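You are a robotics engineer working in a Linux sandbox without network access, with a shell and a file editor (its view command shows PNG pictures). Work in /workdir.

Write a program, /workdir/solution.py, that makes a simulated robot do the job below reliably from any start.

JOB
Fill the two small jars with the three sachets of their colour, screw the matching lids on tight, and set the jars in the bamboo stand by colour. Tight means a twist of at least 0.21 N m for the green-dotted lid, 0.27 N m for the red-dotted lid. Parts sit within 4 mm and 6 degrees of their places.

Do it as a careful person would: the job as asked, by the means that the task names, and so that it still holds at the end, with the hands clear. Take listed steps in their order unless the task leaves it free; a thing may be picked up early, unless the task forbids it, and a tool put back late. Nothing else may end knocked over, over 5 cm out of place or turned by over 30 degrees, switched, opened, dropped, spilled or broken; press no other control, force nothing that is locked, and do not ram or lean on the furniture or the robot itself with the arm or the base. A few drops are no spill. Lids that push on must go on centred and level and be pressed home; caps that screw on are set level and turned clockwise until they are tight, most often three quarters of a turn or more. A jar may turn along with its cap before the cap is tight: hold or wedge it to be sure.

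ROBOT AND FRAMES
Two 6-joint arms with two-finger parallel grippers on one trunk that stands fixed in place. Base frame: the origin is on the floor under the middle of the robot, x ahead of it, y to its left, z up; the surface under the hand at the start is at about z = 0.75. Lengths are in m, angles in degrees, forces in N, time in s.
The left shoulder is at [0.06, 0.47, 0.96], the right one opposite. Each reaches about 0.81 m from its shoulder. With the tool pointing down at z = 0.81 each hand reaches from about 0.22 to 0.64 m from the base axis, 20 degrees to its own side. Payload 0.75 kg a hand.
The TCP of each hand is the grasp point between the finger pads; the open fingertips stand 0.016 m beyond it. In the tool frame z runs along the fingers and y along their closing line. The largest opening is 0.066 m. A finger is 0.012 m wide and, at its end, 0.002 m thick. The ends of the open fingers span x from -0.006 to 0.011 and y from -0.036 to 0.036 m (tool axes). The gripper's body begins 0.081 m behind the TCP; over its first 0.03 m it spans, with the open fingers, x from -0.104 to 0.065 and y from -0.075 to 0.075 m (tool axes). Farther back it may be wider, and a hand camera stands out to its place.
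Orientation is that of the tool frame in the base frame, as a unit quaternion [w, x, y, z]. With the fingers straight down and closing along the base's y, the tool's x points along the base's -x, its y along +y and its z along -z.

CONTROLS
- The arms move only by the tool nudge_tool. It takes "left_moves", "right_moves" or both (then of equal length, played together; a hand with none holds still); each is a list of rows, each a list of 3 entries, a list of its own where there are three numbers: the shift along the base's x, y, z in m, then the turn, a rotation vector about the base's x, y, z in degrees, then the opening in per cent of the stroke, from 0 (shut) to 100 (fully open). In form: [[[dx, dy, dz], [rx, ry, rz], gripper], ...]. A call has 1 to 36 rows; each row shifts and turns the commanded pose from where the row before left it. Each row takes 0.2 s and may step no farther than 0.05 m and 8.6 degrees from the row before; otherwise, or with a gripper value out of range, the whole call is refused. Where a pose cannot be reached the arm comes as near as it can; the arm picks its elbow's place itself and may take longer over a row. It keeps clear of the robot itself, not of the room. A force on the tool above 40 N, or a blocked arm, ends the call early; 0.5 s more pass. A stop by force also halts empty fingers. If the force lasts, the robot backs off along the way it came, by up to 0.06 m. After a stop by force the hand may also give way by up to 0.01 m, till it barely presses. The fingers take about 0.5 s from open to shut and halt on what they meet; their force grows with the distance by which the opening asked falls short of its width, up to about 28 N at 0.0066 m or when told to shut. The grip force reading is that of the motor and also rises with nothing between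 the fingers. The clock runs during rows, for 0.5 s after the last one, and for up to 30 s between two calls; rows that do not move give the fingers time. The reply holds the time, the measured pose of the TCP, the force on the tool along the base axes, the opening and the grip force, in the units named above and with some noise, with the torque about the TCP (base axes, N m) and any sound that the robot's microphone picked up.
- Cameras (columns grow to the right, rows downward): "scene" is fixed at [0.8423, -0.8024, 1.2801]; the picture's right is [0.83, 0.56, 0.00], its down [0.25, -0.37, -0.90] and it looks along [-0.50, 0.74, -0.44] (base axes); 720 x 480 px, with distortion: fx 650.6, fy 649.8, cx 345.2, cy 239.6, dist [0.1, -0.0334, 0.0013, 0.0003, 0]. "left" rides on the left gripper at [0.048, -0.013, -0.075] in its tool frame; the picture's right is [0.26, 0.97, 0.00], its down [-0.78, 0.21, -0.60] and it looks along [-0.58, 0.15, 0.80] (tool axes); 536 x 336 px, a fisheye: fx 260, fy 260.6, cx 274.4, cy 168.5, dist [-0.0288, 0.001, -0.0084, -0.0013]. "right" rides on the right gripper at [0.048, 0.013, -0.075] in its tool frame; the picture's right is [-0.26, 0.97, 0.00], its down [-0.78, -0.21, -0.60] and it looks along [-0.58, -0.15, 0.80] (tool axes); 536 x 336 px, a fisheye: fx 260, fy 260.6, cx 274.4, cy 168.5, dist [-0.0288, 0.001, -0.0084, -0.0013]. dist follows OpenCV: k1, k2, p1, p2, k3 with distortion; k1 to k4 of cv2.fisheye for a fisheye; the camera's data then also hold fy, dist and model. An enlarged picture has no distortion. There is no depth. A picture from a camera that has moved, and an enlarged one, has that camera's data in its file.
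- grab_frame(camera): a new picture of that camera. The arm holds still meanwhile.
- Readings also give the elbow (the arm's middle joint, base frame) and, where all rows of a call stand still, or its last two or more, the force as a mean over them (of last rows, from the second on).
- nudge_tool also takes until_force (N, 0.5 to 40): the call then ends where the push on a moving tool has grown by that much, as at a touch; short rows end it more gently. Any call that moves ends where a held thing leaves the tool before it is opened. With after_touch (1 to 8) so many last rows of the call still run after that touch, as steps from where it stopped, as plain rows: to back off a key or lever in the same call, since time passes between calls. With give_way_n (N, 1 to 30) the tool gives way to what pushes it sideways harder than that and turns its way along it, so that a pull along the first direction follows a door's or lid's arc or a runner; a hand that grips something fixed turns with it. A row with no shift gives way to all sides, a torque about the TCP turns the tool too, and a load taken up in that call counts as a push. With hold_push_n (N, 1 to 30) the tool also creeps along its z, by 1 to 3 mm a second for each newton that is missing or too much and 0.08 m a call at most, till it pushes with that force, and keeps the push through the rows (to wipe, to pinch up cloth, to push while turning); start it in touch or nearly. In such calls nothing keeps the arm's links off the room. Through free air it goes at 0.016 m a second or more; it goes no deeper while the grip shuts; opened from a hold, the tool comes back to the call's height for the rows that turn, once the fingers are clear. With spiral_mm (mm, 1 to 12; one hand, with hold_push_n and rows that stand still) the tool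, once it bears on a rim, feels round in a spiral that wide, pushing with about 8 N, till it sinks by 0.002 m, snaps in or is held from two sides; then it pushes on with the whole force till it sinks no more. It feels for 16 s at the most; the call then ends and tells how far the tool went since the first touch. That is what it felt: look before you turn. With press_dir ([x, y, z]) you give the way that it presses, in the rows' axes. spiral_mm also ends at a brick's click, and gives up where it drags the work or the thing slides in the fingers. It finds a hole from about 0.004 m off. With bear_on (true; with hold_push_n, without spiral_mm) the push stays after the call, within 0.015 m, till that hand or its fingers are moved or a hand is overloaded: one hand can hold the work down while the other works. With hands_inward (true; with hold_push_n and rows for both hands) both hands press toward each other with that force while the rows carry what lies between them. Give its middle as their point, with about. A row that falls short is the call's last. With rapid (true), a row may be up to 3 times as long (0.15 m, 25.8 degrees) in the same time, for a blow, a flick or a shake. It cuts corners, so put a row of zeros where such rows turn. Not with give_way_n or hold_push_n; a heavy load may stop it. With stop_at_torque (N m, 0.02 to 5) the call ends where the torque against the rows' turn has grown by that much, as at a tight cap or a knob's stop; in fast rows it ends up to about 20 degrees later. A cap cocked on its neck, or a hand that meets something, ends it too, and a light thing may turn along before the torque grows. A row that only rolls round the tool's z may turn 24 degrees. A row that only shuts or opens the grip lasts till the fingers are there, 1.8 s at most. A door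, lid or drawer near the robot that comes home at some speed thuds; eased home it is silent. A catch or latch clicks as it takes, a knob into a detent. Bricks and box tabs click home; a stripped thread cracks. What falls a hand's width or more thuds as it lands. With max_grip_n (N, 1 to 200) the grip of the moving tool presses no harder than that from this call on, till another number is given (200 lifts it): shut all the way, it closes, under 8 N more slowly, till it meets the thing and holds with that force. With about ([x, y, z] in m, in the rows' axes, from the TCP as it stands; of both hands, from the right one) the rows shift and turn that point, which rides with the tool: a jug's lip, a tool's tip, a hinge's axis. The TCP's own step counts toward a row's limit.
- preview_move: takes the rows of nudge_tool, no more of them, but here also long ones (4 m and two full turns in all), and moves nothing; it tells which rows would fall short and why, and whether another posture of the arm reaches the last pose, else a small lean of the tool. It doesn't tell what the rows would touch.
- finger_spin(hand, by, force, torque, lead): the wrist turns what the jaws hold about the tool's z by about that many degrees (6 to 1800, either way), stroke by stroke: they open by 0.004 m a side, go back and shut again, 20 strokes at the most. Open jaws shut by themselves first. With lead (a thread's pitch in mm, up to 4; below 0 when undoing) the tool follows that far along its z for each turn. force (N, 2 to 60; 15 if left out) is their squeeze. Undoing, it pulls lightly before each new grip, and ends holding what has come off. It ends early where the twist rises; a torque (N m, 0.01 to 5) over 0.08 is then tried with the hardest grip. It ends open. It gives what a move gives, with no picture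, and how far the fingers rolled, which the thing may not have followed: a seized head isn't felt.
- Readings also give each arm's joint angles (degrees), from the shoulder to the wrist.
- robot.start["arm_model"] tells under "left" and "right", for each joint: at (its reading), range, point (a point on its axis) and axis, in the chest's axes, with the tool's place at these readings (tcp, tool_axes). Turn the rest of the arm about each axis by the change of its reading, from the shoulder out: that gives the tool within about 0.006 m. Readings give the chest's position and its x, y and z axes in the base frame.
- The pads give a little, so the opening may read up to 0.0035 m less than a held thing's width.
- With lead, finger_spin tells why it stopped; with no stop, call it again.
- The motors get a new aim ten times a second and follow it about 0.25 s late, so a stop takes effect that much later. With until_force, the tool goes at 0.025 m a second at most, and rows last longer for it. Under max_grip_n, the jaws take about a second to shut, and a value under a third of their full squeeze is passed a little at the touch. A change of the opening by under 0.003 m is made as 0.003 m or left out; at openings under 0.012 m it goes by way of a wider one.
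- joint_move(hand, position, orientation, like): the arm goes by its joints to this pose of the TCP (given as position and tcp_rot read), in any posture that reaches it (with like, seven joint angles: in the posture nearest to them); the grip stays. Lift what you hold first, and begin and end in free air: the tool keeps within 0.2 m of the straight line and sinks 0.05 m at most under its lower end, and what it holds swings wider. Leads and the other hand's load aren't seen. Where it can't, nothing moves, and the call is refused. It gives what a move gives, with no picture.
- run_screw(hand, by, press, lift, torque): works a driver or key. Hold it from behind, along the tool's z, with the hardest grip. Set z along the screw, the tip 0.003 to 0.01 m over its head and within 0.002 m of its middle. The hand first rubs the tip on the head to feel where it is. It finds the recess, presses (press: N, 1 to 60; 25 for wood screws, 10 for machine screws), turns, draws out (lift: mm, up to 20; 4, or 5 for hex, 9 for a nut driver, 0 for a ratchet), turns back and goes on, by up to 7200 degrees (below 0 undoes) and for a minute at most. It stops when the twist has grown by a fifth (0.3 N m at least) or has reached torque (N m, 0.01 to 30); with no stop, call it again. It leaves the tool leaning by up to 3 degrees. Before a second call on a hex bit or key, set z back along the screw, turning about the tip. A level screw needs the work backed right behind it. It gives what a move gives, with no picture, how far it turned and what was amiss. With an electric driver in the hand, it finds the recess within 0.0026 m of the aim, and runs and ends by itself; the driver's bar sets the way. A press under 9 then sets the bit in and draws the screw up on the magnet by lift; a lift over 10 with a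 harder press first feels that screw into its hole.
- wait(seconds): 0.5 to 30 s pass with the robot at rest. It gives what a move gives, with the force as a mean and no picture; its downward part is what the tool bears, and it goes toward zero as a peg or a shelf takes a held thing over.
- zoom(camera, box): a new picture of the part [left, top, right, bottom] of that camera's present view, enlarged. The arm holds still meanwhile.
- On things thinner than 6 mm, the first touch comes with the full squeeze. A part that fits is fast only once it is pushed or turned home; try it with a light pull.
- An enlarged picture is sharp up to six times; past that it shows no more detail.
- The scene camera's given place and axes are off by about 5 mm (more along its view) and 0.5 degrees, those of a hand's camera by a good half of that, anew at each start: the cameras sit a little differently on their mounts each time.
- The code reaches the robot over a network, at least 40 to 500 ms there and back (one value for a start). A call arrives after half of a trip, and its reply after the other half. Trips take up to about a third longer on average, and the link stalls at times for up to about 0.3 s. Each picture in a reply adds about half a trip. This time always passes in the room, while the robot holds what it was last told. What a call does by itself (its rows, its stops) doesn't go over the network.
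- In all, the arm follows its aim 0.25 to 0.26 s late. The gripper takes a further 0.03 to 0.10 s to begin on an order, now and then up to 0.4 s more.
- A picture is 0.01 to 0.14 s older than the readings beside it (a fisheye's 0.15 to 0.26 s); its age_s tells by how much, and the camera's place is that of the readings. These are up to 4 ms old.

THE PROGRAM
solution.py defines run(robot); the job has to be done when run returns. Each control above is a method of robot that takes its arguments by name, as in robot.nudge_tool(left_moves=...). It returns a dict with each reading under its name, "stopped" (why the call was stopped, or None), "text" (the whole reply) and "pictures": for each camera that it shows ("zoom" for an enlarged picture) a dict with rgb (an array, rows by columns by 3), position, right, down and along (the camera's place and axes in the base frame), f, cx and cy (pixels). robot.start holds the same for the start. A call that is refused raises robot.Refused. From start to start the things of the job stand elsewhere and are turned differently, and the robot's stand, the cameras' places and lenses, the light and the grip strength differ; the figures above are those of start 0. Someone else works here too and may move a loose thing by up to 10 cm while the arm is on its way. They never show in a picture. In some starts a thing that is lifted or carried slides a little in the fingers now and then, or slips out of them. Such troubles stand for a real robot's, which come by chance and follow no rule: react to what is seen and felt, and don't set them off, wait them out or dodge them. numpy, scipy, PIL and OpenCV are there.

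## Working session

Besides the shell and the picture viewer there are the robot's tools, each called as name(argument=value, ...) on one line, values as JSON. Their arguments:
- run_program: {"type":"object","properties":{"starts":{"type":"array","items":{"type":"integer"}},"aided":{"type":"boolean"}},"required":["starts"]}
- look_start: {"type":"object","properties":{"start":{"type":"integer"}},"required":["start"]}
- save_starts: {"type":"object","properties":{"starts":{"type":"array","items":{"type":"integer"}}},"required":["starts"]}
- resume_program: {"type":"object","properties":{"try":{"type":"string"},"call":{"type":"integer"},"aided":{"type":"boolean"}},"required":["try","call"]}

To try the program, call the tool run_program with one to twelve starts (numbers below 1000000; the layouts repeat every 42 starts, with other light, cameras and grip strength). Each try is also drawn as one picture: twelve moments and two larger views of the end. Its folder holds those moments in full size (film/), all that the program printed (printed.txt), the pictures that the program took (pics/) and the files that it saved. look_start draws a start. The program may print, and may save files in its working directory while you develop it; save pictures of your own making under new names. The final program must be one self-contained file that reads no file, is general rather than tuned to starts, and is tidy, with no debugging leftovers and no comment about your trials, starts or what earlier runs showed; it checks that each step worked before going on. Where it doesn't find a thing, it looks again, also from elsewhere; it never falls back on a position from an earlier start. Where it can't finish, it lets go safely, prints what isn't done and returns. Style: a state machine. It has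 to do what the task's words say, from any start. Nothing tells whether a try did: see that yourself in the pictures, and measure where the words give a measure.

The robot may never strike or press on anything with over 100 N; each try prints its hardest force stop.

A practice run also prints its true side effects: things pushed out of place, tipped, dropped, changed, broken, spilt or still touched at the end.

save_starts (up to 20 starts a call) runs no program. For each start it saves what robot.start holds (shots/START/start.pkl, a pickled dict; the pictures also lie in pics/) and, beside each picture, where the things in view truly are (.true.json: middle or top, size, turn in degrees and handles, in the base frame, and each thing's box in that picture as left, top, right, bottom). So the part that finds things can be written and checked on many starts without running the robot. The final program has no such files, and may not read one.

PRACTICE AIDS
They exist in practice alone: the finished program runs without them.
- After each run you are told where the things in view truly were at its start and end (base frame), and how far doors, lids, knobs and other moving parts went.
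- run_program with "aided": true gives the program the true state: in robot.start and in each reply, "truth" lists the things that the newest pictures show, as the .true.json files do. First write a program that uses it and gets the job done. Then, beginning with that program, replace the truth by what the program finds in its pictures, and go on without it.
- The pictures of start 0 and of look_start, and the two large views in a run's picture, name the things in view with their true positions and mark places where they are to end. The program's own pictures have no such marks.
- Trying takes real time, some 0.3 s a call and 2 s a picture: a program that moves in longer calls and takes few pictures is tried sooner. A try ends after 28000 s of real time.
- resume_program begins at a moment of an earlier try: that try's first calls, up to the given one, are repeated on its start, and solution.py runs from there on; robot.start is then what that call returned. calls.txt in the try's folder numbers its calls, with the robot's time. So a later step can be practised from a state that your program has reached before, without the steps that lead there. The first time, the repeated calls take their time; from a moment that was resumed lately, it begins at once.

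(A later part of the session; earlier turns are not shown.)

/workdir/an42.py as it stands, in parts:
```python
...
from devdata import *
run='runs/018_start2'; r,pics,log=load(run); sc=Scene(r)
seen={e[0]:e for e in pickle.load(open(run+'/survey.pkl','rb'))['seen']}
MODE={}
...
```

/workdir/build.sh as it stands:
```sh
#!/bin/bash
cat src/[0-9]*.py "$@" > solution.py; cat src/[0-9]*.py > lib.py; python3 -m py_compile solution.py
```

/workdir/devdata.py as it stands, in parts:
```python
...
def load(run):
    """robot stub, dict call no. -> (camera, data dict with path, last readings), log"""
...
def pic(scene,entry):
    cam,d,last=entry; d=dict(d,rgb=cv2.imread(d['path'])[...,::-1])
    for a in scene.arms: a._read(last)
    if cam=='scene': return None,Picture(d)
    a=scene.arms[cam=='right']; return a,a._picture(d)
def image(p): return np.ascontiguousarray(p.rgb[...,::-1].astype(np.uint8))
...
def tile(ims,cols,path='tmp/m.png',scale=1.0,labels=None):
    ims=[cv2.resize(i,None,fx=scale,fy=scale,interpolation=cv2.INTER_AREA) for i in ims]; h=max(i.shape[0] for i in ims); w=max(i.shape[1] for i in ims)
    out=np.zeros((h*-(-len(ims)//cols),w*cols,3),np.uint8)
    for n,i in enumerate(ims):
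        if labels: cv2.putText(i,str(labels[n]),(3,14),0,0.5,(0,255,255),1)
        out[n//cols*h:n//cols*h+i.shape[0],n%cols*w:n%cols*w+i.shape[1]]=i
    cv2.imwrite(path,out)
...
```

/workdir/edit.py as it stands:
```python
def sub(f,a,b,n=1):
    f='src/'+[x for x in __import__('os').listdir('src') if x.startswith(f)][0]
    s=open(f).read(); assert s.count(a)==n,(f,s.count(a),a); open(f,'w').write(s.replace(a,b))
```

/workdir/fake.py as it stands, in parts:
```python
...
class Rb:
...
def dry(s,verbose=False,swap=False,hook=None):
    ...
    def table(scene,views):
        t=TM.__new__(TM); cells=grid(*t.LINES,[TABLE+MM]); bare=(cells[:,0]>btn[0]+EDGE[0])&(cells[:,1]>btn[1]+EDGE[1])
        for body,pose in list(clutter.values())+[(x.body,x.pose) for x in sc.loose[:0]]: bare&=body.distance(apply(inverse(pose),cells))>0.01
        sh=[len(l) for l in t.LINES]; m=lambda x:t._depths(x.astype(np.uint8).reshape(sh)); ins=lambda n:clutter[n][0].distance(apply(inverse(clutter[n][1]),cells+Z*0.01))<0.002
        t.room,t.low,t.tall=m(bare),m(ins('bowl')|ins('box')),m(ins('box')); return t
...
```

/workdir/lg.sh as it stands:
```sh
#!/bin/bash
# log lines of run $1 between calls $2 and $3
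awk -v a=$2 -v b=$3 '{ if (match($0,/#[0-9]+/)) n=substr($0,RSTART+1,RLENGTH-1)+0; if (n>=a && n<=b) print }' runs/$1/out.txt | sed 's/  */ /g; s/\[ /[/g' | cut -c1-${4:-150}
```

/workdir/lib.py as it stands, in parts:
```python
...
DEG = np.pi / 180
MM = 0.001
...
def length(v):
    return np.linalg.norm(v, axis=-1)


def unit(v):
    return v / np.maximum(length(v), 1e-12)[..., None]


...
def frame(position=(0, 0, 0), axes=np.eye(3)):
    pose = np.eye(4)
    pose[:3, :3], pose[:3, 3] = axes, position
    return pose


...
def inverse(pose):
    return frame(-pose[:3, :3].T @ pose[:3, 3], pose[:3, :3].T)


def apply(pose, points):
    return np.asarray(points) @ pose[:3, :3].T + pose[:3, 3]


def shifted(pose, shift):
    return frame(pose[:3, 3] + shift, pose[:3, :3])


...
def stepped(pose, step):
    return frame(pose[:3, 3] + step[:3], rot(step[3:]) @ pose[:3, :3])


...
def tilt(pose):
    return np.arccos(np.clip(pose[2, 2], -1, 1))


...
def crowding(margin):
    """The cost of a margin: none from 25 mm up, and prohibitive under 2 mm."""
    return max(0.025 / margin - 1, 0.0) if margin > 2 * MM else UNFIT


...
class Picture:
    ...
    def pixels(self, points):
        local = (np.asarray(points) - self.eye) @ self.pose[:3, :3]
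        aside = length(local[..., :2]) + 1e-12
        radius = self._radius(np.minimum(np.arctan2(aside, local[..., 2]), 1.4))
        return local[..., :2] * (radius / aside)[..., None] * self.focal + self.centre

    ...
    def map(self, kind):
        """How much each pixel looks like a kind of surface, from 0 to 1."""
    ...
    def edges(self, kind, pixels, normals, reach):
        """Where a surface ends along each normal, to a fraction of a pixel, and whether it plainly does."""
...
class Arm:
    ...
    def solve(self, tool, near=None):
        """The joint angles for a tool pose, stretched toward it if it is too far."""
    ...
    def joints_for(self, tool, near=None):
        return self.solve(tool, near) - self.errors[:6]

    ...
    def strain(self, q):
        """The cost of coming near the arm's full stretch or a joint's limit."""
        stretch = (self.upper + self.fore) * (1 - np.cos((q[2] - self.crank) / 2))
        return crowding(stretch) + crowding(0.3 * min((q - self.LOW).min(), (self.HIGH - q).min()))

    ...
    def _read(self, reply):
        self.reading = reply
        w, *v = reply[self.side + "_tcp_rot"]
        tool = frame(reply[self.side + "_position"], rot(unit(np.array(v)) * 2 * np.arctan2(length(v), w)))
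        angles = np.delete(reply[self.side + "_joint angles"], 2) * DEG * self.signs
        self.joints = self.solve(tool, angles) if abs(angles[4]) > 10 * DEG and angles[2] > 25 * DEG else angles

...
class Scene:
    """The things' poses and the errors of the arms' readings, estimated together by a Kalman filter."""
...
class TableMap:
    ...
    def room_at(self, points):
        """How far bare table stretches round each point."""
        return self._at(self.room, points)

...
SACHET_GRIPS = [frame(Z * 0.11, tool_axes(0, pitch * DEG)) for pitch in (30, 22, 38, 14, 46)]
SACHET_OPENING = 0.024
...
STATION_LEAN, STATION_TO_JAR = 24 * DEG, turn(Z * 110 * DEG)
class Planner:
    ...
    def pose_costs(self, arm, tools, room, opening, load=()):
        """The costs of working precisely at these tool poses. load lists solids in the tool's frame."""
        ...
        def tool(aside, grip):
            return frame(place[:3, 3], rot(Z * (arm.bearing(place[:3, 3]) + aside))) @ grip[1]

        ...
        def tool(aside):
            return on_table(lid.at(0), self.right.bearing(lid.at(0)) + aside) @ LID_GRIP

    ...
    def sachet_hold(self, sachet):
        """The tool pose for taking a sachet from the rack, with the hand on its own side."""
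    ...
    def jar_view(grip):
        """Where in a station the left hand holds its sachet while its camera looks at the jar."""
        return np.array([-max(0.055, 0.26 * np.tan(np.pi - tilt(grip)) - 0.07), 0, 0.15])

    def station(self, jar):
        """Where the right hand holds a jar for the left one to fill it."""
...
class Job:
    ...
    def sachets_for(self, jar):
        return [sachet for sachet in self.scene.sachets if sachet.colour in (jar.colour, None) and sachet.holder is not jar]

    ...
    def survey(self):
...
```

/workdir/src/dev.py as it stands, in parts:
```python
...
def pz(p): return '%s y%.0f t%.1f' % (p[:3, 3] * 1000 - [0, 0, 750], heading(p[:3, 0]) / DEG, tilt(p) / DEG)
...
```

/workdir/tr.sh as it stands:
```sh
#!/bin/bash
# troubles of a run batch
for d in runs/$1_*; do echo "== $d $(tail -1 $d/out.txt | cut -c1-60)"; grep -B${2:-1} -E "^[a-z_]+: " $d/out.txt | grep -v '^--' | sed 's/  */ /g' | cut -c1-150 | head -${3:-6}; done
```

```bash
cd /workdir && cat > an44.py <<'E'
# command vs measured joints for a range of calls
import sys
from devdata import *
run='runs/'+sys.argv[1]; a,b=int(sys.argv[2]),int(sys.argv[3]); side=sys.argv[4]; r,pics,log=load(run); sc=Scene(r); arm=sc.arms[side=='right']
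np.set_printoptions(precision=2)
cmd=arm.command
for i,(n,k,rep) in enumerate(log):
    if 'left_position' not in rep: continue
    rows=k.get(side+'_moves',[]); before=arm.joints; qs=[]
    for s,t,g in rows: cmd=stepped(cmd,np.r_[s,np.array(t)*DEG]); qs.append(arm.solve(cmd,arm.joints))
    arm._read(rep)
    if a<=i+1<=b and rows:
        print(i+1,len(rows),'t%.1f'%rep['time_s'],'moved',(arm.joints-before)/DEG,'lead',(qs[-2 if len(qs)>1 else 0]-arm.joints)/DEG,'rest',(qs[-1]-arm.joints)/DEG,'F',rep[side+'_force'])
print(arm.joints/DEG)
E
python3 an44.py 019_start9 88 102 left; python3 an44.py 019_start0 122 131 left; python3 an44.py 019_start6 88 101 left
```

```text
88 26 t113.2 moved [ -37.49   12.92  -37.13   24.13  -11.46 -120.39] lead [-0.27 -0.51 -0.5   0.03 -0.11 -0.19] rest [-0.08 -1.51 -0.1   0.07 -0.35 -0.14] F [-0.9, 1.3, -1.7]
90 8 t115.6 moved [  2.73  19.79 -32.56   0.28  13.64  -0.06] lead [ 0.05 -1.06  0.17 -0.05 -0.37 -0.26] rest [-0.15 -2.21  0.67 -0.09 -0.69 -0.05] F [7.2, -9.4, 2.8]
91 4 t117.1 moved [-0.18 -0.3   1.1   0.02 -0.82  0.  ] lead [-0.24 -3.11  0.3  -0.06 -0.37 -0.13] rest [-0.03 -1.99 -0.16 -0.09 -0.08 -0.08] F [7.4, -13.0, 3.8]
92 4 t118.5 moved [ 0.27  0.07 -0.92 -0.12  1.01  0.05] lead [-0.09 -0.91  0.19  0.02 -0.7  -0.09] rest [-0.29 -2.04  0.65  0.04 -0.98 -0.14] F [0.0, 1.8, -1.4]
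93 4 t120.0 moved [-0.29 -0.17  0.41 -0.02 -0.74 -0.1 ] lead [-0.27 -1.91  0.76  0.02 -0.6  -0.01] rest [-0.08 -1.85  0.25  0.03 -0.27  0.01] F [5.2, -9.0, 3.2]
94 4 t121.4 moved [ 0.24  0.2  -0.06 -0.23  0.23  0.02] lead [-0.12 -0.96  0.37  0.16 -0.37 -0.06] rest [-0.31 -2.12  0.43  0.18 -0.6  -0.11] F [9.4, -12.7, 4.0]
95 4 t122.8 moved [-0.24  0.14 -0.75  0.3   0.84 -0.28] lead [-0.28 -2.22  1.58  0.06 -1.39  0.17] rest [-0.1  -2.14  1.03  0.03 -1.24  0.1 ] F [-10.0, 15.7, -6.9]
96 4 t124.2 moved [-0.04 -0.09  0.76  0.1  -0.72 -0.4 ] lead [ 0.11 -3.18  0.89 -0.07 -0.68  0.24] rest [-0.06 -2.09  0.52 -0.11 -0.54  0.23] F [3.1, -3.3, 0.7]
97 4 t125.7 moved [ 0.11 -0.08  0.23 -0.24 -0.44  0.53] lead [ 0.03 -3.2   0.37  0.23 -0.45  0.08] rest [-0.14 -2.06  0.33  0.25 -0.21 -0.08] F [3.6, -6.4, 2.1]
98 4 t127.1 moved [-0.03 -0.07 -0.12  0.02  0.27 -0.23] lead [-0.11 -1.96  0.03  0.21 -0.19  0.08] rest [-0.11 -2.07  0.7   0.13 -0.59  0.18] F [5.8, -9.3, 2.9]
100 8 t129.5 moved [-0.02 -0.07  3.23  0.6  -4.   -0.29] lead [-1.   -0.81  0.84 -0.31  0.06  0.14] rest [-0.82 -1.96  0.49 -0.39  0.18  0.22] F [8.6, -7.7, 4.3]
101 5 t131.2 moved [-0.54 -3.3   5.03  0.   -2.12 -0.7 ] lead [-0.33 -3.45  0.58  0.07 -0.27 -0.09] rest [-0.15 -2.28  0.04  0.06  0.02  0.07] F [11.4, -16.8, 6.1]
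[-44.16 -22.14 120.77  -1.57  82.3   -4.32]
122 21 t196.1 moved [-17.2  -23.77  22.39  17.1  -17.43 -85.82] lead [-0.16 -2.66  0.08  0.11 -0.15 -0.16] rest [-0.03 -1.66 -0.2   0.1  -0.11 -0.13] F [0.3, -1.8, 0.0]
125 8 t199.2 moved [  3.41  16.05 -25.64  -0.82   9.27   2.04] lead [ 0.16 -0.64 -0.34 -0.37 -0.14  0.2 ] rest [ 0.01 -1.79  0.05 -0.28 -0.28  0.03] F [1.5, -3.2, 1.0]
126 4 t200.8 moved [ 0.01  0.26 -0.1  -0.76 -0.13  0.71] lead [-0.01 -0.68 -0.47  0.06 -0.01 -0.19] rest [-0.   -1.85 -0.05  0.17 -0.07 -0.3 ] F [1.4, -2.4, 0.0]
127 4 t202.3 moved [-0.03  0.09  0.01  0.68  0.11 -0.68] lead [ 0.04 -1.94 -0.02 -0.34 -0.02  0.11] rest [ 0.02 -1.94 -0.02 -0.37 -0.14  0.23] F [-2.3, 3.8, -3.0]
128 4 t203.9 moved [ 0.04 -0.07  0.09 -0.29 -0.1   0.03] lead [ 0.17 -2.97 -0.22 -0.22  0.29  0.39] rest [ 0.04 -1.82 -0.21 -0.24  0.16  0.37] F [-0.5, 0.8, -2.2]
130 8 t206.6 moved [-0.59  0.74  1.57  0.27 -2.79 -0.35] lead [-0.42 -0.64  0.51 -0.19 -0.07 -0.02] rest [-0.27 -1.82  0.24 -0.26 -0.07  0.17] F [7.8, -14.3, 6.4]
131 5 t208.3 moved [ 0.44 -1.77  0.74  0.08  1.21  0.01] lead [ 0.12 -2.99 -0.   -0.28  0.26  0.08] rest [-0.01 -1.84 -0.37 -0.34  0.16  0.19] F [2.8, -5.4, -0.4]
[-46.02 -21.53 119.81   2.65  82.25   3.56]
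88 10 t109.2 moved [ 0.06 -5.33 -3.6   4.5   7.26 -6.59] lead [ 0.03 -2.52 -0.83  0.23  0.48 -0.59] rest [ 0.01 -1.56 -0.36  0.23  0.26 -0.47] F [5.3, -5.4, -0.9]
89 22 t114.3 moved [ -19.4    -7.11   -7.65   22.84  -12.16 -103.67] lead [-0.15 -0.5  -0.75  0.33  0.06 -0.46] rest [ 0.04 -1.43 -0.25  0.11  0.21 -0.19] F [0.3, -1.1, -0.7]
92 8 t116.8 moved [  3.48  15.2  -22.11  -1.07   7.86   2.25] lead [ 0.32 -0.16 -1.23 -0.03  0.49  0.16] rest [ 0.18 -1.14 -0.84 -0.06  0.4   0.14] F [-3.1, 2.5, -1.3]
93 4 t118.2 moved [ 0.15  0.7  -1.03  0.65  0.59 -0.04] lead [ 0.24 -0.46 -0.7  -0.6   0.12  0.5 ] rest [ 0.09 -1.45 -0.31 -0.6   0.04  0.45] F [2.9, -3.0, 0.9]
94 4 t119.6 moved [ 0.14 -0.01  0.49 -0.95 -0.22  0.91] lead [-0.04 -1.41 -0.25  0.18 -0.07 -0.19] rest [-0.06 -1.38 -0.8   0.33  0.19 -0.44] F [-2.8, 4.2, -3.3]
95 4 t121.0 moved [-0.14  0.05 -0.37  0.13 -0.31 -0.54] lead [-0.08 -1.48 -0.84  0.02  0.38  0.06] rest [ 0.1  -1.49 -0.39 -0.03  0.41  0.18] F [2.4, -4.9, 1.9]
96 4 t122.5 moved [ 0.05 -0.01  0.03  0.25  0.6   0.19] lead [ 0.07 -1.38 -0.08 -0.21  0.04 -0.06] rest [ 0.03 -1.39 -0.51 -0.02 -0.18 -0.2 ] F [-1.1, 1.7, -1.1]
97 4 t123.9 moved [-0.08 -0.04 -0.07  0.26 -0.29 -0.26] lead [-0.05 -1.39 -0.42 -0.46 -0.2   0.35] rest [ 0.11 -1.4  -0.41 -0.37 -0.01  0.37] F [-5.1, 7.5, -3.9]
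98 4 t125.3 moved [ 0.    0.09  0.1  -0.38  0.18  0.14] lead [ 0.09 -1.5  -0.07 -0.16 -0.12 -0.06] rest [ 0.12 -1.49 -0.53 -0.21 -0.11 -0.02] F [-4.6, 9.1, -5.1]
99 4 t126.6 moved [-0.03 -0.02 -0.38  0.5  -0.08 -0.63] lead [ 0.12 -2.5  -0.12 -0.53 -0.28  0.62] rest [ 0.12 -1.5  -0.06 -0.54 -0.18  0.59] F [-5.3, 10.2, -5.0]
100 4 t128.1 moved [ 0.01 -0.06  0.07 -0.42 -0.32  0.54] lead [ 0.1  -2.5   0.32 -0.31 -0.12  0.27] rest [ 0.1  -1.45 -0.16 -0.26  0.11  0.2 ] F [-1.5, 2.4, -1.3]
[-45.63 -21.55 119.77  -0.76  79.46  -0.84]
```

```bash
cd /workdir && cat > pk.py <<'E'
import sys
from devdata import *
ims=[];lab=[]
for a in sys.argv[2:]:
    run,ids=a.split(':'); r,pics,log=load('runs/'+run)
    for i in map(int,ids.split(',')): ims.append(cv2.imread(pics[i][1]['path'])); lab.append(run[4:]+' %d'%i)
n=len(ims); tile(ims,min(n,4),scale=float(sys.argv[1]),labels=lab)
E
python3 pk.py 0.7 019_start0:129,143,124 019_start9:99 019_start7:116,127,107,122
```

```text
(no output)
```

View /workdir/tmp/m.png

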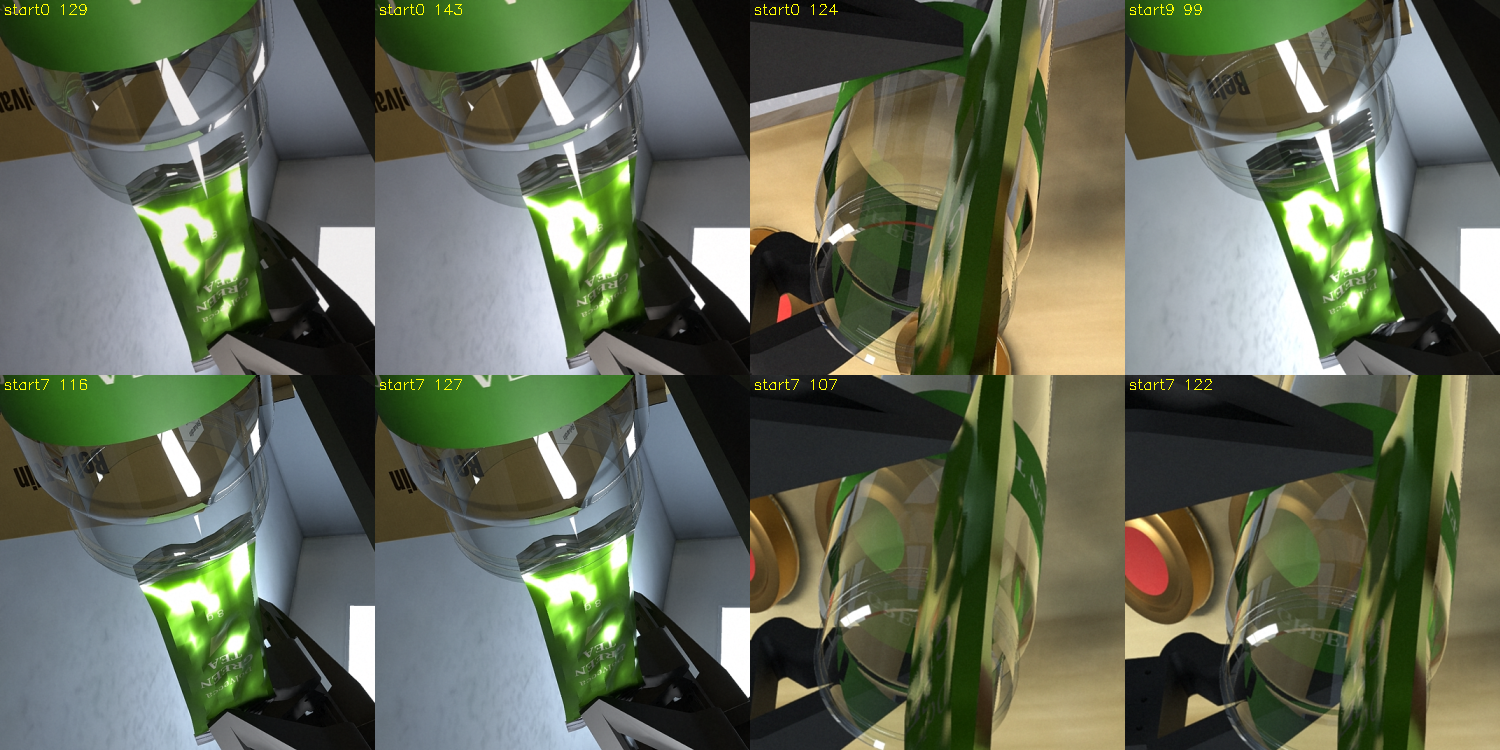

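```bash
cd /workdir && ./lg.sh 019_start4 487 512 | grep -v "TRUE slim\|settle"; echo;  ./lg.sh 019_start4 248 256; echo; ./lg.sh 019_start5 152 159; echo; ./lg.sh 019_start1 326 356 | grep -v "TRUE slim"
```

```text
 #487 sight r red jar OK cov 0.72 odd 1.2 saw [0.8 0.2 1.2] now [495.8 -268.4 0.1] y18 t0.0 ERR [-3.2 -3.3 0.1] tilt 0/0.0
 #495 touch r [-0.8 -0.3 0.4] [-0. -0. -0.] F [-1.9, -0.6, 0.7]
 #496 sight r red jar NO cov 0.00 odd -1.0 saw [-0.4 1.7 -0.7] now [495.1 -267.9 25.8] y25 t0.1 ERR [-2.9 -3.9 25.8] tilt 0/0.1
take_jar: the red jar hasn't come along
 TRUE bamboo jar stand [397. -88. 12.] 28.0 0
 TRUE small jar [288. -41. 67.] -45.0 0
 TRUE small jar [498. -264. 67.] -12.0 0
 TRUE green-dotted lid [288. -41. 129.] 78.0 0
 TRUE red-dotted lid [498. -264. 130.] 22.0 0
 TRUE sachet rack [389. 119. 25.] -97.0 0
#497 recover red jar t 899 open 65.9 56.7
 #501 sight l rack OK cov 0.73 odd 5.6 saw [0.7 0.8 0. ] now [394. 112.4 -0. ] y-97 t0.1 ERR [5. -6.6 -0. ] tilt 0/0.1
 #504 sight l stand OK cov 1.00 odd 2.7 saw [1.8 -2.8 5.6] now [395.8 -90.6 0.1] y28 t0.0 ERR [-1.2 -2.6 0.1] tilt 0/0.0
 #505 sight l green jar OK cov 0.65 odd 2.8 saw [3.4 -3.7 -2.1] now [286.5 -43.3 -0. ] y80 t0.0 ERR [-1.5 -2.3 -0. ] tilt 0/0.0
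#506 choose_step red jar t 910 open 65.9 56.7
#506 put_jar red jar t 910 open 65.9 56.7
 #507 sight r red jar NO cov 0.00 odd -1.0 saw [-0.5 1.6 -0.8] now [495.7 -267.7 26.1] y25 t0.2 ERR [-3.5 -3.8 26.1] tilt 0/0.2
put_jar: the red jar isn't in the hand
 TRUE bamboo jar stand [397. -88. 12.] 28.0 0
 TRUE small jar [288. -41. 67.] -45.0 0
 TRUE small jar [499. -264. 67.] -12.0 0
 TRUE green-dotted lid [288. -41. 129.] 78.0 0
 TRUE red-dotted lid [499. -264. 130.] 22.0 0
 TRUE sachet rack [389. 119. 25.] -97.0 0
#508 recover red jar t 910 open 65.9 56.7
 #511 sight l rack OK cov 0.75 odd 4.3 saw [-1.3 1.9 -0.1] now [390.9 113.7 -0.1] y-97 t0.1 ERR [2. -5.3 -0.1] tilt 0/0.1

 #248 sight r red jar OK cov 0.69 odd 1.1 saw [0.4 1.5 0.4] now [350.1 -57.8 66.7] y72 t21.8 ERR [-2. -3.5 -1.1] tilt 22/21.8
 #249 sight l red jar OK cov 0.65 odd 3.9 saw [-0.5 -2.3 -0.3] now [349.7 -59.2 66.3] y71 t22.7 ERR [-2. -4. -1.8] tilt 22/22.7
 #253 settle l 3 calls [-0.4 0.2 -0.4] [0. -0.1 -0.1] q [-46. 23. 66. -20. 59. -6.]
 #254 PEEK jar ERR [-2. -4. -1.8] tilt 22/22.7 sachet ERR [-2.6 -1.8 -0.4] tilt 66/22.6
 #255 touch l [3.7 0.2 3.9] [-0.5 -0.4 0.4] F [3.8, -2.2, 1.6]
 #256 touch l [0.1 -1.1 0.1] [-0.1 0. 0.1] F [-3.8, 2.6, -3.4]
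insert_sachet: the sachet has met something in the jar's mouth
 TRUE bamboo jar stand [397. -88. 12.] 28.0 0
 TRUE small jar [515. -371. 67.] -109.0 0
 TRUE slim tea sachet [524. -372. 65.] -97.0 96
 TRUE slim tea sachet [509. -370. 65.] -97.0 95
 TRUE slim tea sachet [517. -371. 65.] -97.0 96
 TRUE small jar [369. -37. 129.] 35.0 22
 TRUE slim tea sachet [375. -35. 125.] -43.0 70
 TRUE slim tea sachet [377. -28. 123.] -43.0 70
 TRUE slim tea sachet [403. -3. 260.] -40.0 67
 TRUE green-dotted lid [339. -216. 8.] -85.0 0
 TRUE red-dotted lid [345. -315. 8.] -90.0 0
 TRUE sachet rack [389. 119. 25.] -97.0 0

 #156 settle l 8 calls [1. -0.1 -1.1] [0.2 0.1 0.3] q [-47. 36. 52. -19. 60. -5.]
 #157 PEEK jar ERR [1.6 -2.1 -0.2] tilt 24/24.1 sachet ERR [4. -1.4 0. ] tilt 66/24.0
 #158 touch l [3.2 0.7 2.8] [-0.3 -0.2 0.4] F [12.9, -11.9, 4.5]
 #159 touch l [-2.4 -0.1 -0.3] [0.2 0.6 -0. ] F [-3.5, 4.4, -3.6]
insert_sachet: the sachet has met something in the jar's mouth
 TRUE bamboo jar stand [500. 17. 12.] 175.0 0
 TRUE small jar [405. -79. 96.] -33.0 24
 TRUE slim tea sachet [409. -69. 89.] -26.0 69
 TRUE slim tea sachet [430. -37. 226.] -42.0 64
 TRUE slim tea sachet [407. -75. 92.] -26.0 69
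 TRUE small jar [590. -158. 67.] -19.0 0
 TRUE slim tea sachet [497. 181. 66.] -90.0 90
 TRUE slim tea sachet [541. 238. 66.] -90.0 90
 TRUE slim tea sachet [541. 126. 66.] -90.0 90
 TRUE green-dotted lid [499. -103. 8.] -108.0 0
 TRUE red-dotted lid [445. -265. 8.] -90.0 0
 TRUE sachet rack [519. 181. 25.] -90.0 0

 #329 settle r 9 calls [0. 0.1 -0.2] [0. 0. 0.] q [40. 48. 71. 1. 63. -29.]
 #331 touch r [-0.6 -0.6 -2.5] [-0. -0. -0.] F [11.5, 9.1, -1.5]
 #332 sight r red-dotted lid OK cov 1.00 odd 0.3 saw [0. 0.4 0. ] now [455.7 -126.6 27.7] y71 t0.2 ERR [3.7 4.3 0.7] tilt 0/0.2
#332 set_lid red jar t 668 open 56.8 58.4
 #334 sight r red jar OK cov 0.85 odd 1.5 saw [-0.5 -1.2 -0.2] now [285. -116.2 -0. ] y79 t0.0 ERR [2. 3.8 -0. ] tilt 0/0.0
 #335 sight r red-dotted lid OK cov 1.00 odd 0.2 saw [-0.4 0.5 0.1] now [336.3 -126.4 249.7] y168 t20.1 ERR [2. 3. 1.2] tilt 20/20.1
 #337 sight r red-dotted lid OK cov 1.00 odd 0.3 saw [-0.8 0.3 0.3] now [284.1 -115.1 154.8] y-153 t0.2 ERR [2.1 2.9 0.8] tilt 0/0.2
 #340 settle r 3 calls [-0.5 0.1 -0.1] [0. -0. -0.1] q [57. 17. 97. 1. 68. -148.]
 #341 touch r [-0. 1.8 11. ] [0.8 -0.5 -0.3] F [0.6, 0.3, 9.3]
 #342 touch r [-1.3 -0.8 0. ] [-0.1 0.2 -0.4] F [-4.4, -5.2, -4.9]
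set_lid: the red-dotted lid hasn't gone over the neck
 TRUE bamboo jar stand [450. 17. 12.] 92.0 0
 TRUE small jar [537. -319. 67.] -110.0 0
 TRUE small jar [283. -120. 67.] 45.0 0
 TRUE green-dotted lid [316. -186. 8.] -87.0 0
 TRUE red-dotted lid [281. -119. 164.] 41.0 1
 TRUE sachet rack [320. 129. 25.] -94.0 0
#343 recover red jar t 690 open 56.8 58.4
 #345 touch l [-0.9 -0.4 0.2] [-0.2 0.3 -0.1] F [2.0, -3.4, -5.4]
 #349 sight l stand OK cov 0.96 odd 2.3 saw [2.6 -1.1 3.3] now [451.8 21.5 0.3] y93 t0.1 ERR [1.8 4.5 0.3] tilt 0/0.1
 #350 sight l rack OK cov 0.84 odd 1.4 saw [0.4 -0.5 -0.9] now [321.7 132. -0.2] y-94 t0.0 ERR [1.7 2.9 -0.2] tilt 0/0.0
 #353 sight l green jar OK cov 0.87 odd 1.6 saw [-3.9 2.8 1.7] now [538.3 -310.5 0. ] y17 t0.0 ERR [1.3 8.5 0. ] tilt 0/0.0
 #356 sight l green-dotted lid OK cov 0.88 odd 1.1 saw [2.3 -9.4 -0. ] now [322.3 -192. 0. ] y-1 t0.0 ERR [6.3 -6. 0. ] tilt 0/0.0
```

```bash
cd /workdir && python3 - <<'E'
import pickle
log=pickle.load(open('runs/019_start4/log.pkl','rb'))
for i in range(491,498):
    n,k,r=log[i]
    if 'right_opening' in r: print(i+1,r['time_s'],len(k.get('right_moves',[])),r['right_opening'],r['right_grasp_force'],r['right_position'],r['stopped'],[x for x in r if not x.startswith(('left','right','chest')) and x not in('text','pictures','truth','stopped','time_s')])
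E
python3 pk.py 0.6 019_start4:496,507 019_start1:335,337
```

```text
492 893.6 4 0.0659 0.1 [0.4901, -0.2683, 0.8381] None []
493 895.2 4 0.0659 0.0 [0.4902, -0.2686, 0.8376] None []
494 896.7 3 0.0567 33.3 [0.4904, -0.2688, 0.8378] None []
495 898.7 6 0.0567 32.9 [0.4897, -0.269, 0.8633] None []
498 901.0 0 0.0567 33.4 [0.4899, -0.269, 0.8634] None []
```

```bash
cd /workdir
cat > an45.py <<'E'
import sys
from devdata import *
ims=[];lab=[]
for run in ['018_start2','019_start1','019_start3','019_start6','019_start8','019_start10','019_start9']:
    r,pics,log=load('runs/'+run); sc=Scene(r); P=[p for p in pickle.load(open('runs/'+run+'/survey.pkl','rb'))['peeks'] if p[5]]
    for i,cam,jar,sp,col,_ in P[:1]+P[-1:]*(len(P)>1):
        a,p=pic(sc,pics[i]); p.pose=cam
        xs,zs=np.arange(-26,26,0.2),np.arange(100,-6,-0.2)
        pts=np.stack(np.broadcast_arrays(xs[None]*MM,0*xs[None],zs[:,None]*MM),-1)
        px=p.pixels(apply(sp,pts.reshape(-1,3))).reshape(pts.shape[:2]+(2,)).astype(np.float32)
        im=cv2.remap(image(p),px,None,cv2.INTER_LINEAR); m=cv2.remap(p.map(col),px,None,cv2.INTER_LINEAR)
        m=np.repeat((m*255).astype(np.uint8)[...,None],3,2)
        for I in (im,m):
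            for x in(-18,18): I[::6,int((x+26)*5)]=(255,0,255)
            for z in(0,10,50): I[int((100-z)*5),::6]=(255,0,255)
        ims.append(np.concatenate([im,m])); lab.append(run[-2:]+' %d'%i)
tile(ims,13,scale=0.55,labels=lab)
E
python3 an45.py
```

```text
(no output)
```

View /workdir/tmp/m.png

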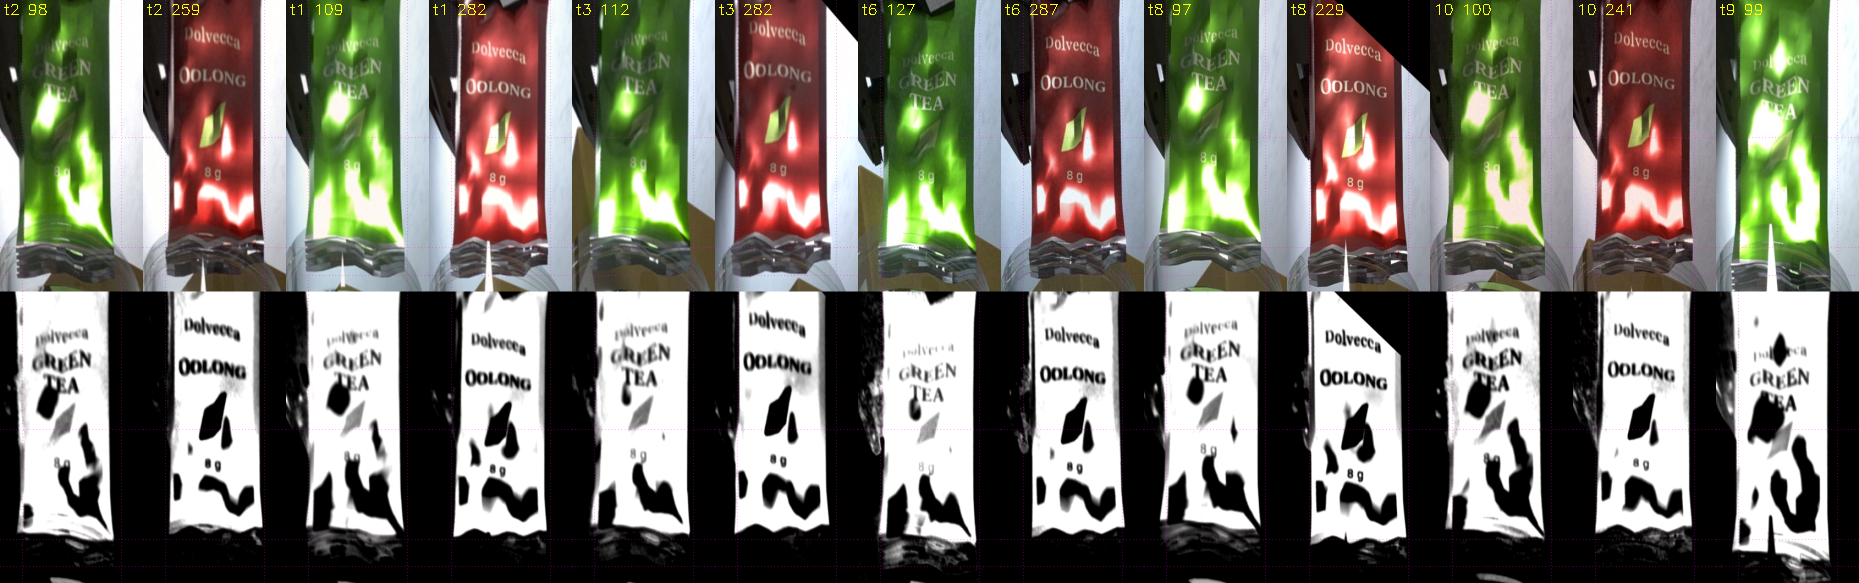

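```bash
cd /workdir && cat > an46.py <<'E'
import sys
from devdata import *
W=[];B=[]
for run in ['018_start2','019_start1','019_start3','019_start6','019_start8','019_start10','019_start4']:
    r,pics,log=load('runs/'+run); sc=Scene(r); P=[p for p in pickle.load(open('runs/'+run+'/survey.pkl','rb'))['peeks'] if p[5]]
    for i,cam,jar,sp,col,_ in P:
        a,p=pic(sc,pics[i]); p.pose=cam
        zs=np.arange(15,90,6.0); row=[]
        for sg in(-1,1):
            pts=np.stack([sg*16.5+0*zs,0*zs,zs],1)*MM; px=p.pixels(apply(sp,pts)); aw=p.pixels(apply(sp,pts+sg*X*MM))-px
            f,ok=p.edges(col,px,unit(aw),14); row.append(np.where(ok,sg*(16.5+np.sum((f-px)*unit(aw),1)/length(aw)),np.nan))
        W.append(row)
        xs=np.arange(-15,16,3.0); pts=np.stack([xs,0*xs,11+0*xs],1)*MM; px=p.pixels(apply(sp,pts)); aw=p.pixels(apply(sp,pts-Z*MM))-px
        f,ok=p.edges(col,px,unit(aw),12); B.append(np.where(ok,11-np.sum((f-px)*unit(aw),1)/length(aw),np.nan))
W=np.array(W);B=np.array(B); print(zs)
print('left ',np.nanmedian(W[:,0],0)); print('right',np.nanmedian(W[:,1],0)); print('width',np.nanmedian(W[:,1]-W[:,0],0),np.nanstd(W[:,1]-W[:,0],0)); print('ok',np.isfinite(W).mean(0))
print('centre at z=21',(W[:,1,1]+W[:,0,1])/2); print('bottom',np.nanmedian(B,0),np.isfinite(B).mean(0)); print(np.nanmedian(B,1))
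print(apply(inverse(sp),cam[:3,3])*1000,apply(inverse(jar),cam[:3,3])*1000)
E
python3 an46.py 2>/dev/null
```

```text
[15. 21. 27. 33. 39. 45. 51. 57. 63. 69. 75. 81. 87.]
left  [-17.6 -17.6 -17.3 -16.7 -16.9 -16.6 -17.  -16.3 -16.8 -16.5 -16.2 -16.4 -16.5]
right [16.8 16.4 16.2 16.1 16.  16.1 16.1 16.1 16.2 16.3 16.4 16.4 16.5]
width [34.5 33.9 33.4 32.8 32.8 32.7 32.7 32.1 32.5 32.8 32.3 32.7 33. ] [1.4 0.7 0.8 1.2 0.9 1.  1.1 1.1 1.7 1.4 1.1 1.  0.9]
ok [[0.8 1.  1.  1.  1.  1.  1.  1.  1.  1.  1.  1.  1. ]
 [1.  1.  1.  1.  1.  1.  1.  1.  1.  1.  1.  1.  0.9]]
centre at z=21 [-2.4 -1.6 -2.5 -1.1 -1.3  0.3 -1.1 -1.4 -0.8  0.8  0.1 -0.3 -1.2 -0.8  0.6 -1.5 -2.2 -1.9 -0.7 -0.  -0.5  0.7  0.4  1.8 -2.  -1.  -2.1 -2.  -0.2 -0.5 -2.5 -2.  -2.3 -0.5 -0.5 -0.5  0.2  0.1  1.4  0.8  1.3  2.  -0.1]
bottom [12.3 13.2 14.  13.1 12.4 12.8 13.2 12.5 12.1 12.6 13.6] [0.6 0.7 0.9 0.9 0.9 0.9 1.  1.  1.  1.  1. ]
[11.3 12.3 12.8 13.8 13.3 13.6 13.  11.4 11.  12.8 12.5 12.6 13.1 13.4 13.5 13.8 14.1 14.3 10.9 10.8 11.8 12.8 12.9 12.8 13.6 12.4 13.4 14.2 12.9 10.  12.4 14.1 14.3 13.1 12.9 13.9 12.9 12.8  8.7 10.1 13.7 12.9 14.6]
[ 16.5 -79.8 -95.2] [-85.9  13.3  49.9]
```

```bash
cd /workdir && python3 - <<'E'
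from edit import sub
sub('20','''    def solids(self, q, opening=None):''','''    def wobble(self, tool):
        """The cost of working where the arm follows small moves badly: stretched out or with an awkward wrist."""
        q = self.joints_for(tool)
        return ((max(0, 72 * DEG - q[2] + self.crank) / (12 * DEG)) ** 2 + min(3, crowding(0.08 * abs(q[4])))
                + min(3, max(0, abs(q[3]) / (8 * DEG) - 9)))

    def solids(self, q, opening=None):''')
sub('50','''        """The costs of working precisely at these tool poses. load lists solids in the tool's frame."""''','''        """The costs of taking up these tool poses. load lists solids in the tool's frame."""''')
sub('50','''        yield min(3, crowding(0.08 * abs(postures[0][4]))) + min(3, max(0, abs(postures[0][3]) / (8 * DEG) - 9))
''','')
sub('50','arm.opening, load)) < 3.1 else None','arm.opening, load)) < 2 else None')
sub('50','''            hold = tool(*option)
            yield from''','''            hold = tool(*option)
            yield arm.wobble(hold)
            yield from''')
sub('50','''            yield (aside / (120 * DEG)) ** 2
''','''            yield (aside / (120 * DEG)) ** 2
''')
sub('50','''            return sum(self.pose_costs(self.left, [shifted(pose @ grip, Z * lift) for lift in (0, 0.14)], [], SACHET_OPENING))
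''','''            tools = [shifted(pose @ grip, Z * lift) for lift in (0, 0.14)]
            return self.left.wobble(tools[0]) / 4 + sum(self.pose_costs(self.left, tools, [], SACHET_OPENING))
''')
sub('50','''            yield sum(self.left.strain(self.left.joints_for(fill)) for fill in fills)
''','''            yield 2 * self.left.wobble(fills[1]) + self.right.wobble(hold) / 4
''')
sub('50','''            fills = [station @ frame(at) @ grip for grip in grips for at in (Z * 0.045, Z * 0.16, self.jar_view(grip))]
''','''            fills = [station @ frame(at) @ grip for grip in grips
                     for at in (Z * 0.045, Z * 0.134, Z * 0.17, self.jar_view(grip))]
''')
sub('50','np.arange(-70, 1, 15) * DEG)','np.arange(-55, 21, 15) * DEG)')
sub('50','''        yield sum(arm.strain(arm.joints_for(tool)) for arm, tool in ((self.right, turning), (self.left, reaching)))
''','''        yield (sum(arm.strain(arm.joints_for(tool)) for arm, tool in ((self.right, turning), (self.left, reaching)))
               + self.right.wobble(shifted(turning, -Z * 0.02)))
''')
E
./build.sh src/dev.py; cat > an47.py <<'E'
from fake import *
class Stop(Exception): pass
def hook(job,st):
    if st.__name__=='present_jar':
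        t=time.process_time(); s=job.plan.station(job.jar); a=job.left
        sach=job.sachets_for(job.jar)[0]; pick=job.plan.sachet_hold(sach); grip=min(SACHET_GRIPS,key=lambda g:abs(tilt(g)-tilt(pick)))
        print(S,pz(s),'rack',pz(job.scene.rack.pose),'pitch %.0f'%(180-tilt(grip)/DEG),'fill q',np.round(a.joints_for(s@frame(Z*0.134)@grip)/DEG),'pick q2 %.0f'%(a.joints_for(pick)[2]/DEG),'R',np.round(job.right.joints_for(s@STATION_TO_JAR@inverse(job.jar.held))/DEG)[2:5],'room %.0f'%(job.plan.table.room_at(s[:3,3])*1000),'%.1fs'%(time.process_time()-t))
        raise Stop
for S in map(int,sys.argv[1:]):
    try: dry(S,hook=hook)
    except Stop: pass
E
export OMP_NUM_THREADS=1; (python3 an47.py $(seq 0 2 38) > tmp/a.txt & python3 an47.py $(seq 1 2 39) > tmp/b.txt; wait); cat tmp/a.txt tmp/b.txt | sort -n | sed 's/  */ /g; s/\.//g'
```

```text
0 [ 270 -180 35] y-25 rack [382 -21 0] y-97 pitch 30 fill q [-67 28 68 6 47 -51] pick q2 90 R [141 -70 -50] room -35 27s
1 [310 -60 35] y-40 rack [320 129 0] y-94 pitch 30 fill q [-50 17 85 -22 45 -6] pick q2 128 R [122 -39 -32] room 55 00s
2 [310 -60 35] y-40 rack [389 147 0] y-85 pitch 30 fill q [-50 17 85 -22 45 -6] pick q2 121 R [122 -39 -32] room 55 00s
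3 [ 310 -100 35] y-25 rack [358 71 0] y-101 pitch 30 fill q [-58 17 85 -2 40 -39] pick q2 109 R [123 -71 -43] room 55 02s
4 [310 -60 70] y-40 rack [389 119 0] y-97 pitch 30 fill q [-50 16 80 -20 51 -9] pick q2 112 R [122 -46 -28] room 55 02s
5 [390 20 70] y-40 rack [519 181 0] y-90 pitch 30 fill q [-35 17 78 -28 57 8] pick q2 91 R [ 93 -73 -22] room 35 02s
6 [ 270 -140 35] y-25 rack [340 24 0] y-106 pitch 30 fill q [-65 21 80 5 42 -49] pick q2 102 R [136 -65 -46] room 65 04s
7 [ 270 -100 35] y-40 rack [385 55 0] y-101 pitch 30 fill q [-57 19 83 -16 43 -16] pick q2 101 R [135 -32 -37] room -35 04s
8 [310 -20 35] y-40 rack [455 151 0] y-91 pitch 30 fill q [-46 12 93 -25 44 0] pick q2 104 R [115 -37 -28] room 55 01s
9 [390 20 35] y-40 rack [373 177 0] y-102 pitch 30 fill q [-35 18 84 -30 52 11] pick q2 118 R [ 93 -65 -23] room 135 01s
10 [350 -20 35] y-40 rack [457 172 0] y-96 pitch 30 fill q [-43 17 85 -26 48 4] pick q2 103 R [109 -49 -28] room 45 00s
11 [310 -20 35] y-55 rack [372 140 0] y-79 pitch 30 fill q [-43 20 80 -33 56 18] pick q2 119 R [117 5 -25] room 55 01s
12 [350 -60 70] y-25 rack [399 133 0] y-66 pitch 30 fill q [-51 14 82 -8 46 -29] pick q2 124 R [109 -84 -40] room 45 02s
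13 [310 -60 35] y-40 rack [379 198 0] y-112 pitch 30 fill q [-50 17 85 -22 45 -6] pick q2 112 R [122 -39 -32] room 55 00s
14 [310 -60 35] y-40 rack [352 229 0] y-91 pitch 30 fill q [-50 17 85 -22 45 -6] pick q2 133 R [122 -39 -32] room 55 00s
15 [310 -60 35] y-40 rack [417 204 0] y-119 pitch 22 fill q [-49 22 76 -22 58 -6] pick q2 99 R [122 -39 -32] room 55 01s
16 [310 -20 35] y-55 rack [368 141 0] y-91 pitch 30 fill q [-43 20 80 -33 56 18] pick q2 113 R [117 5 -25] room 55 01s
17 [ 350 -100 35] y-25 rack [373 69 0] y-98 pitch 30 fill q [-54 22 78 -5 43 -33] pick q2 107 R [116 -77 -45] room 45 04s
18 [310 -60 35] y-40 rack [423 156 0] y-81 pitch 30 fill q [-50 17 85 -22 45 -6] pick q2 117 R [122 -39 -32] room 55 00s
19 [ 310 -100 35] y-25 rack [429 45 0] y-80 pitch 30 fill q [-58 17 85 -2 40 -39] pick q2 93 R [123 -71 -43] room 55 02s
20 [350 -20 35] y-40 rack [418 254 0] y-89 pitch 30 fill q [-43 17 85 -26 48 4] pick q2 121 R [109 -48 -28] room 95 00s
21 [310 -60 35] y-40 rack [360 173 0] y-94 pitch 30 fill q [-50 17 85 -22 45 -6] pick q2 125 R [122 -40 -31] room 55 01s
22 [310 -60 35] y-40 rack [451 126 0] y-81 pitch 30 fill q [-50 17 85 -22 45 -6] pick q2 108 R [122 -39 -32] room 55 00s
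23 [350 -60 70] y-25 rack [419 139 0] y-104 pitch 30 fill q [-51 14 82 -8 46 -29] pick q2 103 R [109 -82 -40] room 45 02s
24 [ 310 -100 35] y-25 rack [400 69 0] y-90 pitch 30 fill q [-58 17 85 -2 40 -39] pick q2 106 R [123 -70 -44] room 55 02s
25 [ 310 -100 70] y-25 rack [368 119 0] y-60 pitch 22 fill q [-56 20 72 -9 57 -33] pick q2 121 R [122 -77 -41] room 55 06s
26 [270 -60 35] y-40 rack [456 57 0] y-92 pitch 30 fill q [-54 13 92 -19 42 -10] pick q2 91 R [128 -28 -33] room -35 07s
27 [350 -20 35] y-25 rack [501 129 0] y-97 pitch 22 fill q [-45 13 88 -17 50 -17] pick q2 83 R [102 -78 -37] room 45 02s
28 [ 270 -140 35] y5 rack [373 -10 0] y-84 pitch 30 fill q [ -78 21 79 33 57 -102] pick q2 100 R [ 119 -102 -63] room 65 22s
29 [ 310 -100 35] y-25 rack [429 42 0] y-79 pitch 30 fill q [-58 17 85 -2 40 -39] pick q2 101 R [123 -70 -44] room 55 07s
30 [ 310 -140 35] y-25 rack [392 67 0] y-74 pitch 30 fill q [-61 24 74 1 44 -43] pick q2 113 R [128 -74 -47] room 55 06s
31 [ 310 -100 35] y-25 rack [416 141 0] y-68 pitch 30 fill q [-58 17 85 -2 40 -39] pick q2 121 R [123 -70 -44] room 55 01s
32 [ 270 -100 35] y-25 rack [414 23 0] y-92 pitch 30 fill q [-63 14 90 3 39 -46] pick q2 95 R [130 -61 -43] room -35 06s
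33 [ 350 -100 35] y-25 rack [443 91 0] y-100 pitch 30 fill q [-54 22 78 -5 43 -33] pick q2 94 R [116 -77 -45] room 45 02s
34 [ 310 -140 35] y-25 rack [382 50 0] y-94 pitch 30 fill q [-61 24 74 1 44 -43] pick q2 105 R [129 -73 -47] room 55 05s
35 [310 -60 70] y-40 rack [397 98 0] y-113 pitch 30 fill q [-50 16 80 -20 51 -9] pick q2 97 R [122 -46 -28] room 55 03s
36 [390 20 35] y-40 rack [532 220 0] y-90 pitch 30 fill q [-35 18 84 -30 52 11] pick q2 91 R [ 94 -63 -23] room 35 01s
37 [ 270 -180 35] y-25 rack [338 1 0] y-91 pitch 30 fill q [-67 28 68 6 47 -51] pick q2 105 R [141 -70 -50] room 15 23s
38 [310 -60 35] y-40 rack [393 127 0] y-92 pitch 30 fill q [-50 17 85 -22 45 -6] pick q2 115 R [122 -39 -32] room 55 00s
39 [310 -60 35] y-40 rack [392 141 0] y-62 pitch 30 fill q [-50 17 85 -22 45 -6] pick q2 127 R [122 -39 -32] room 55 00s
```

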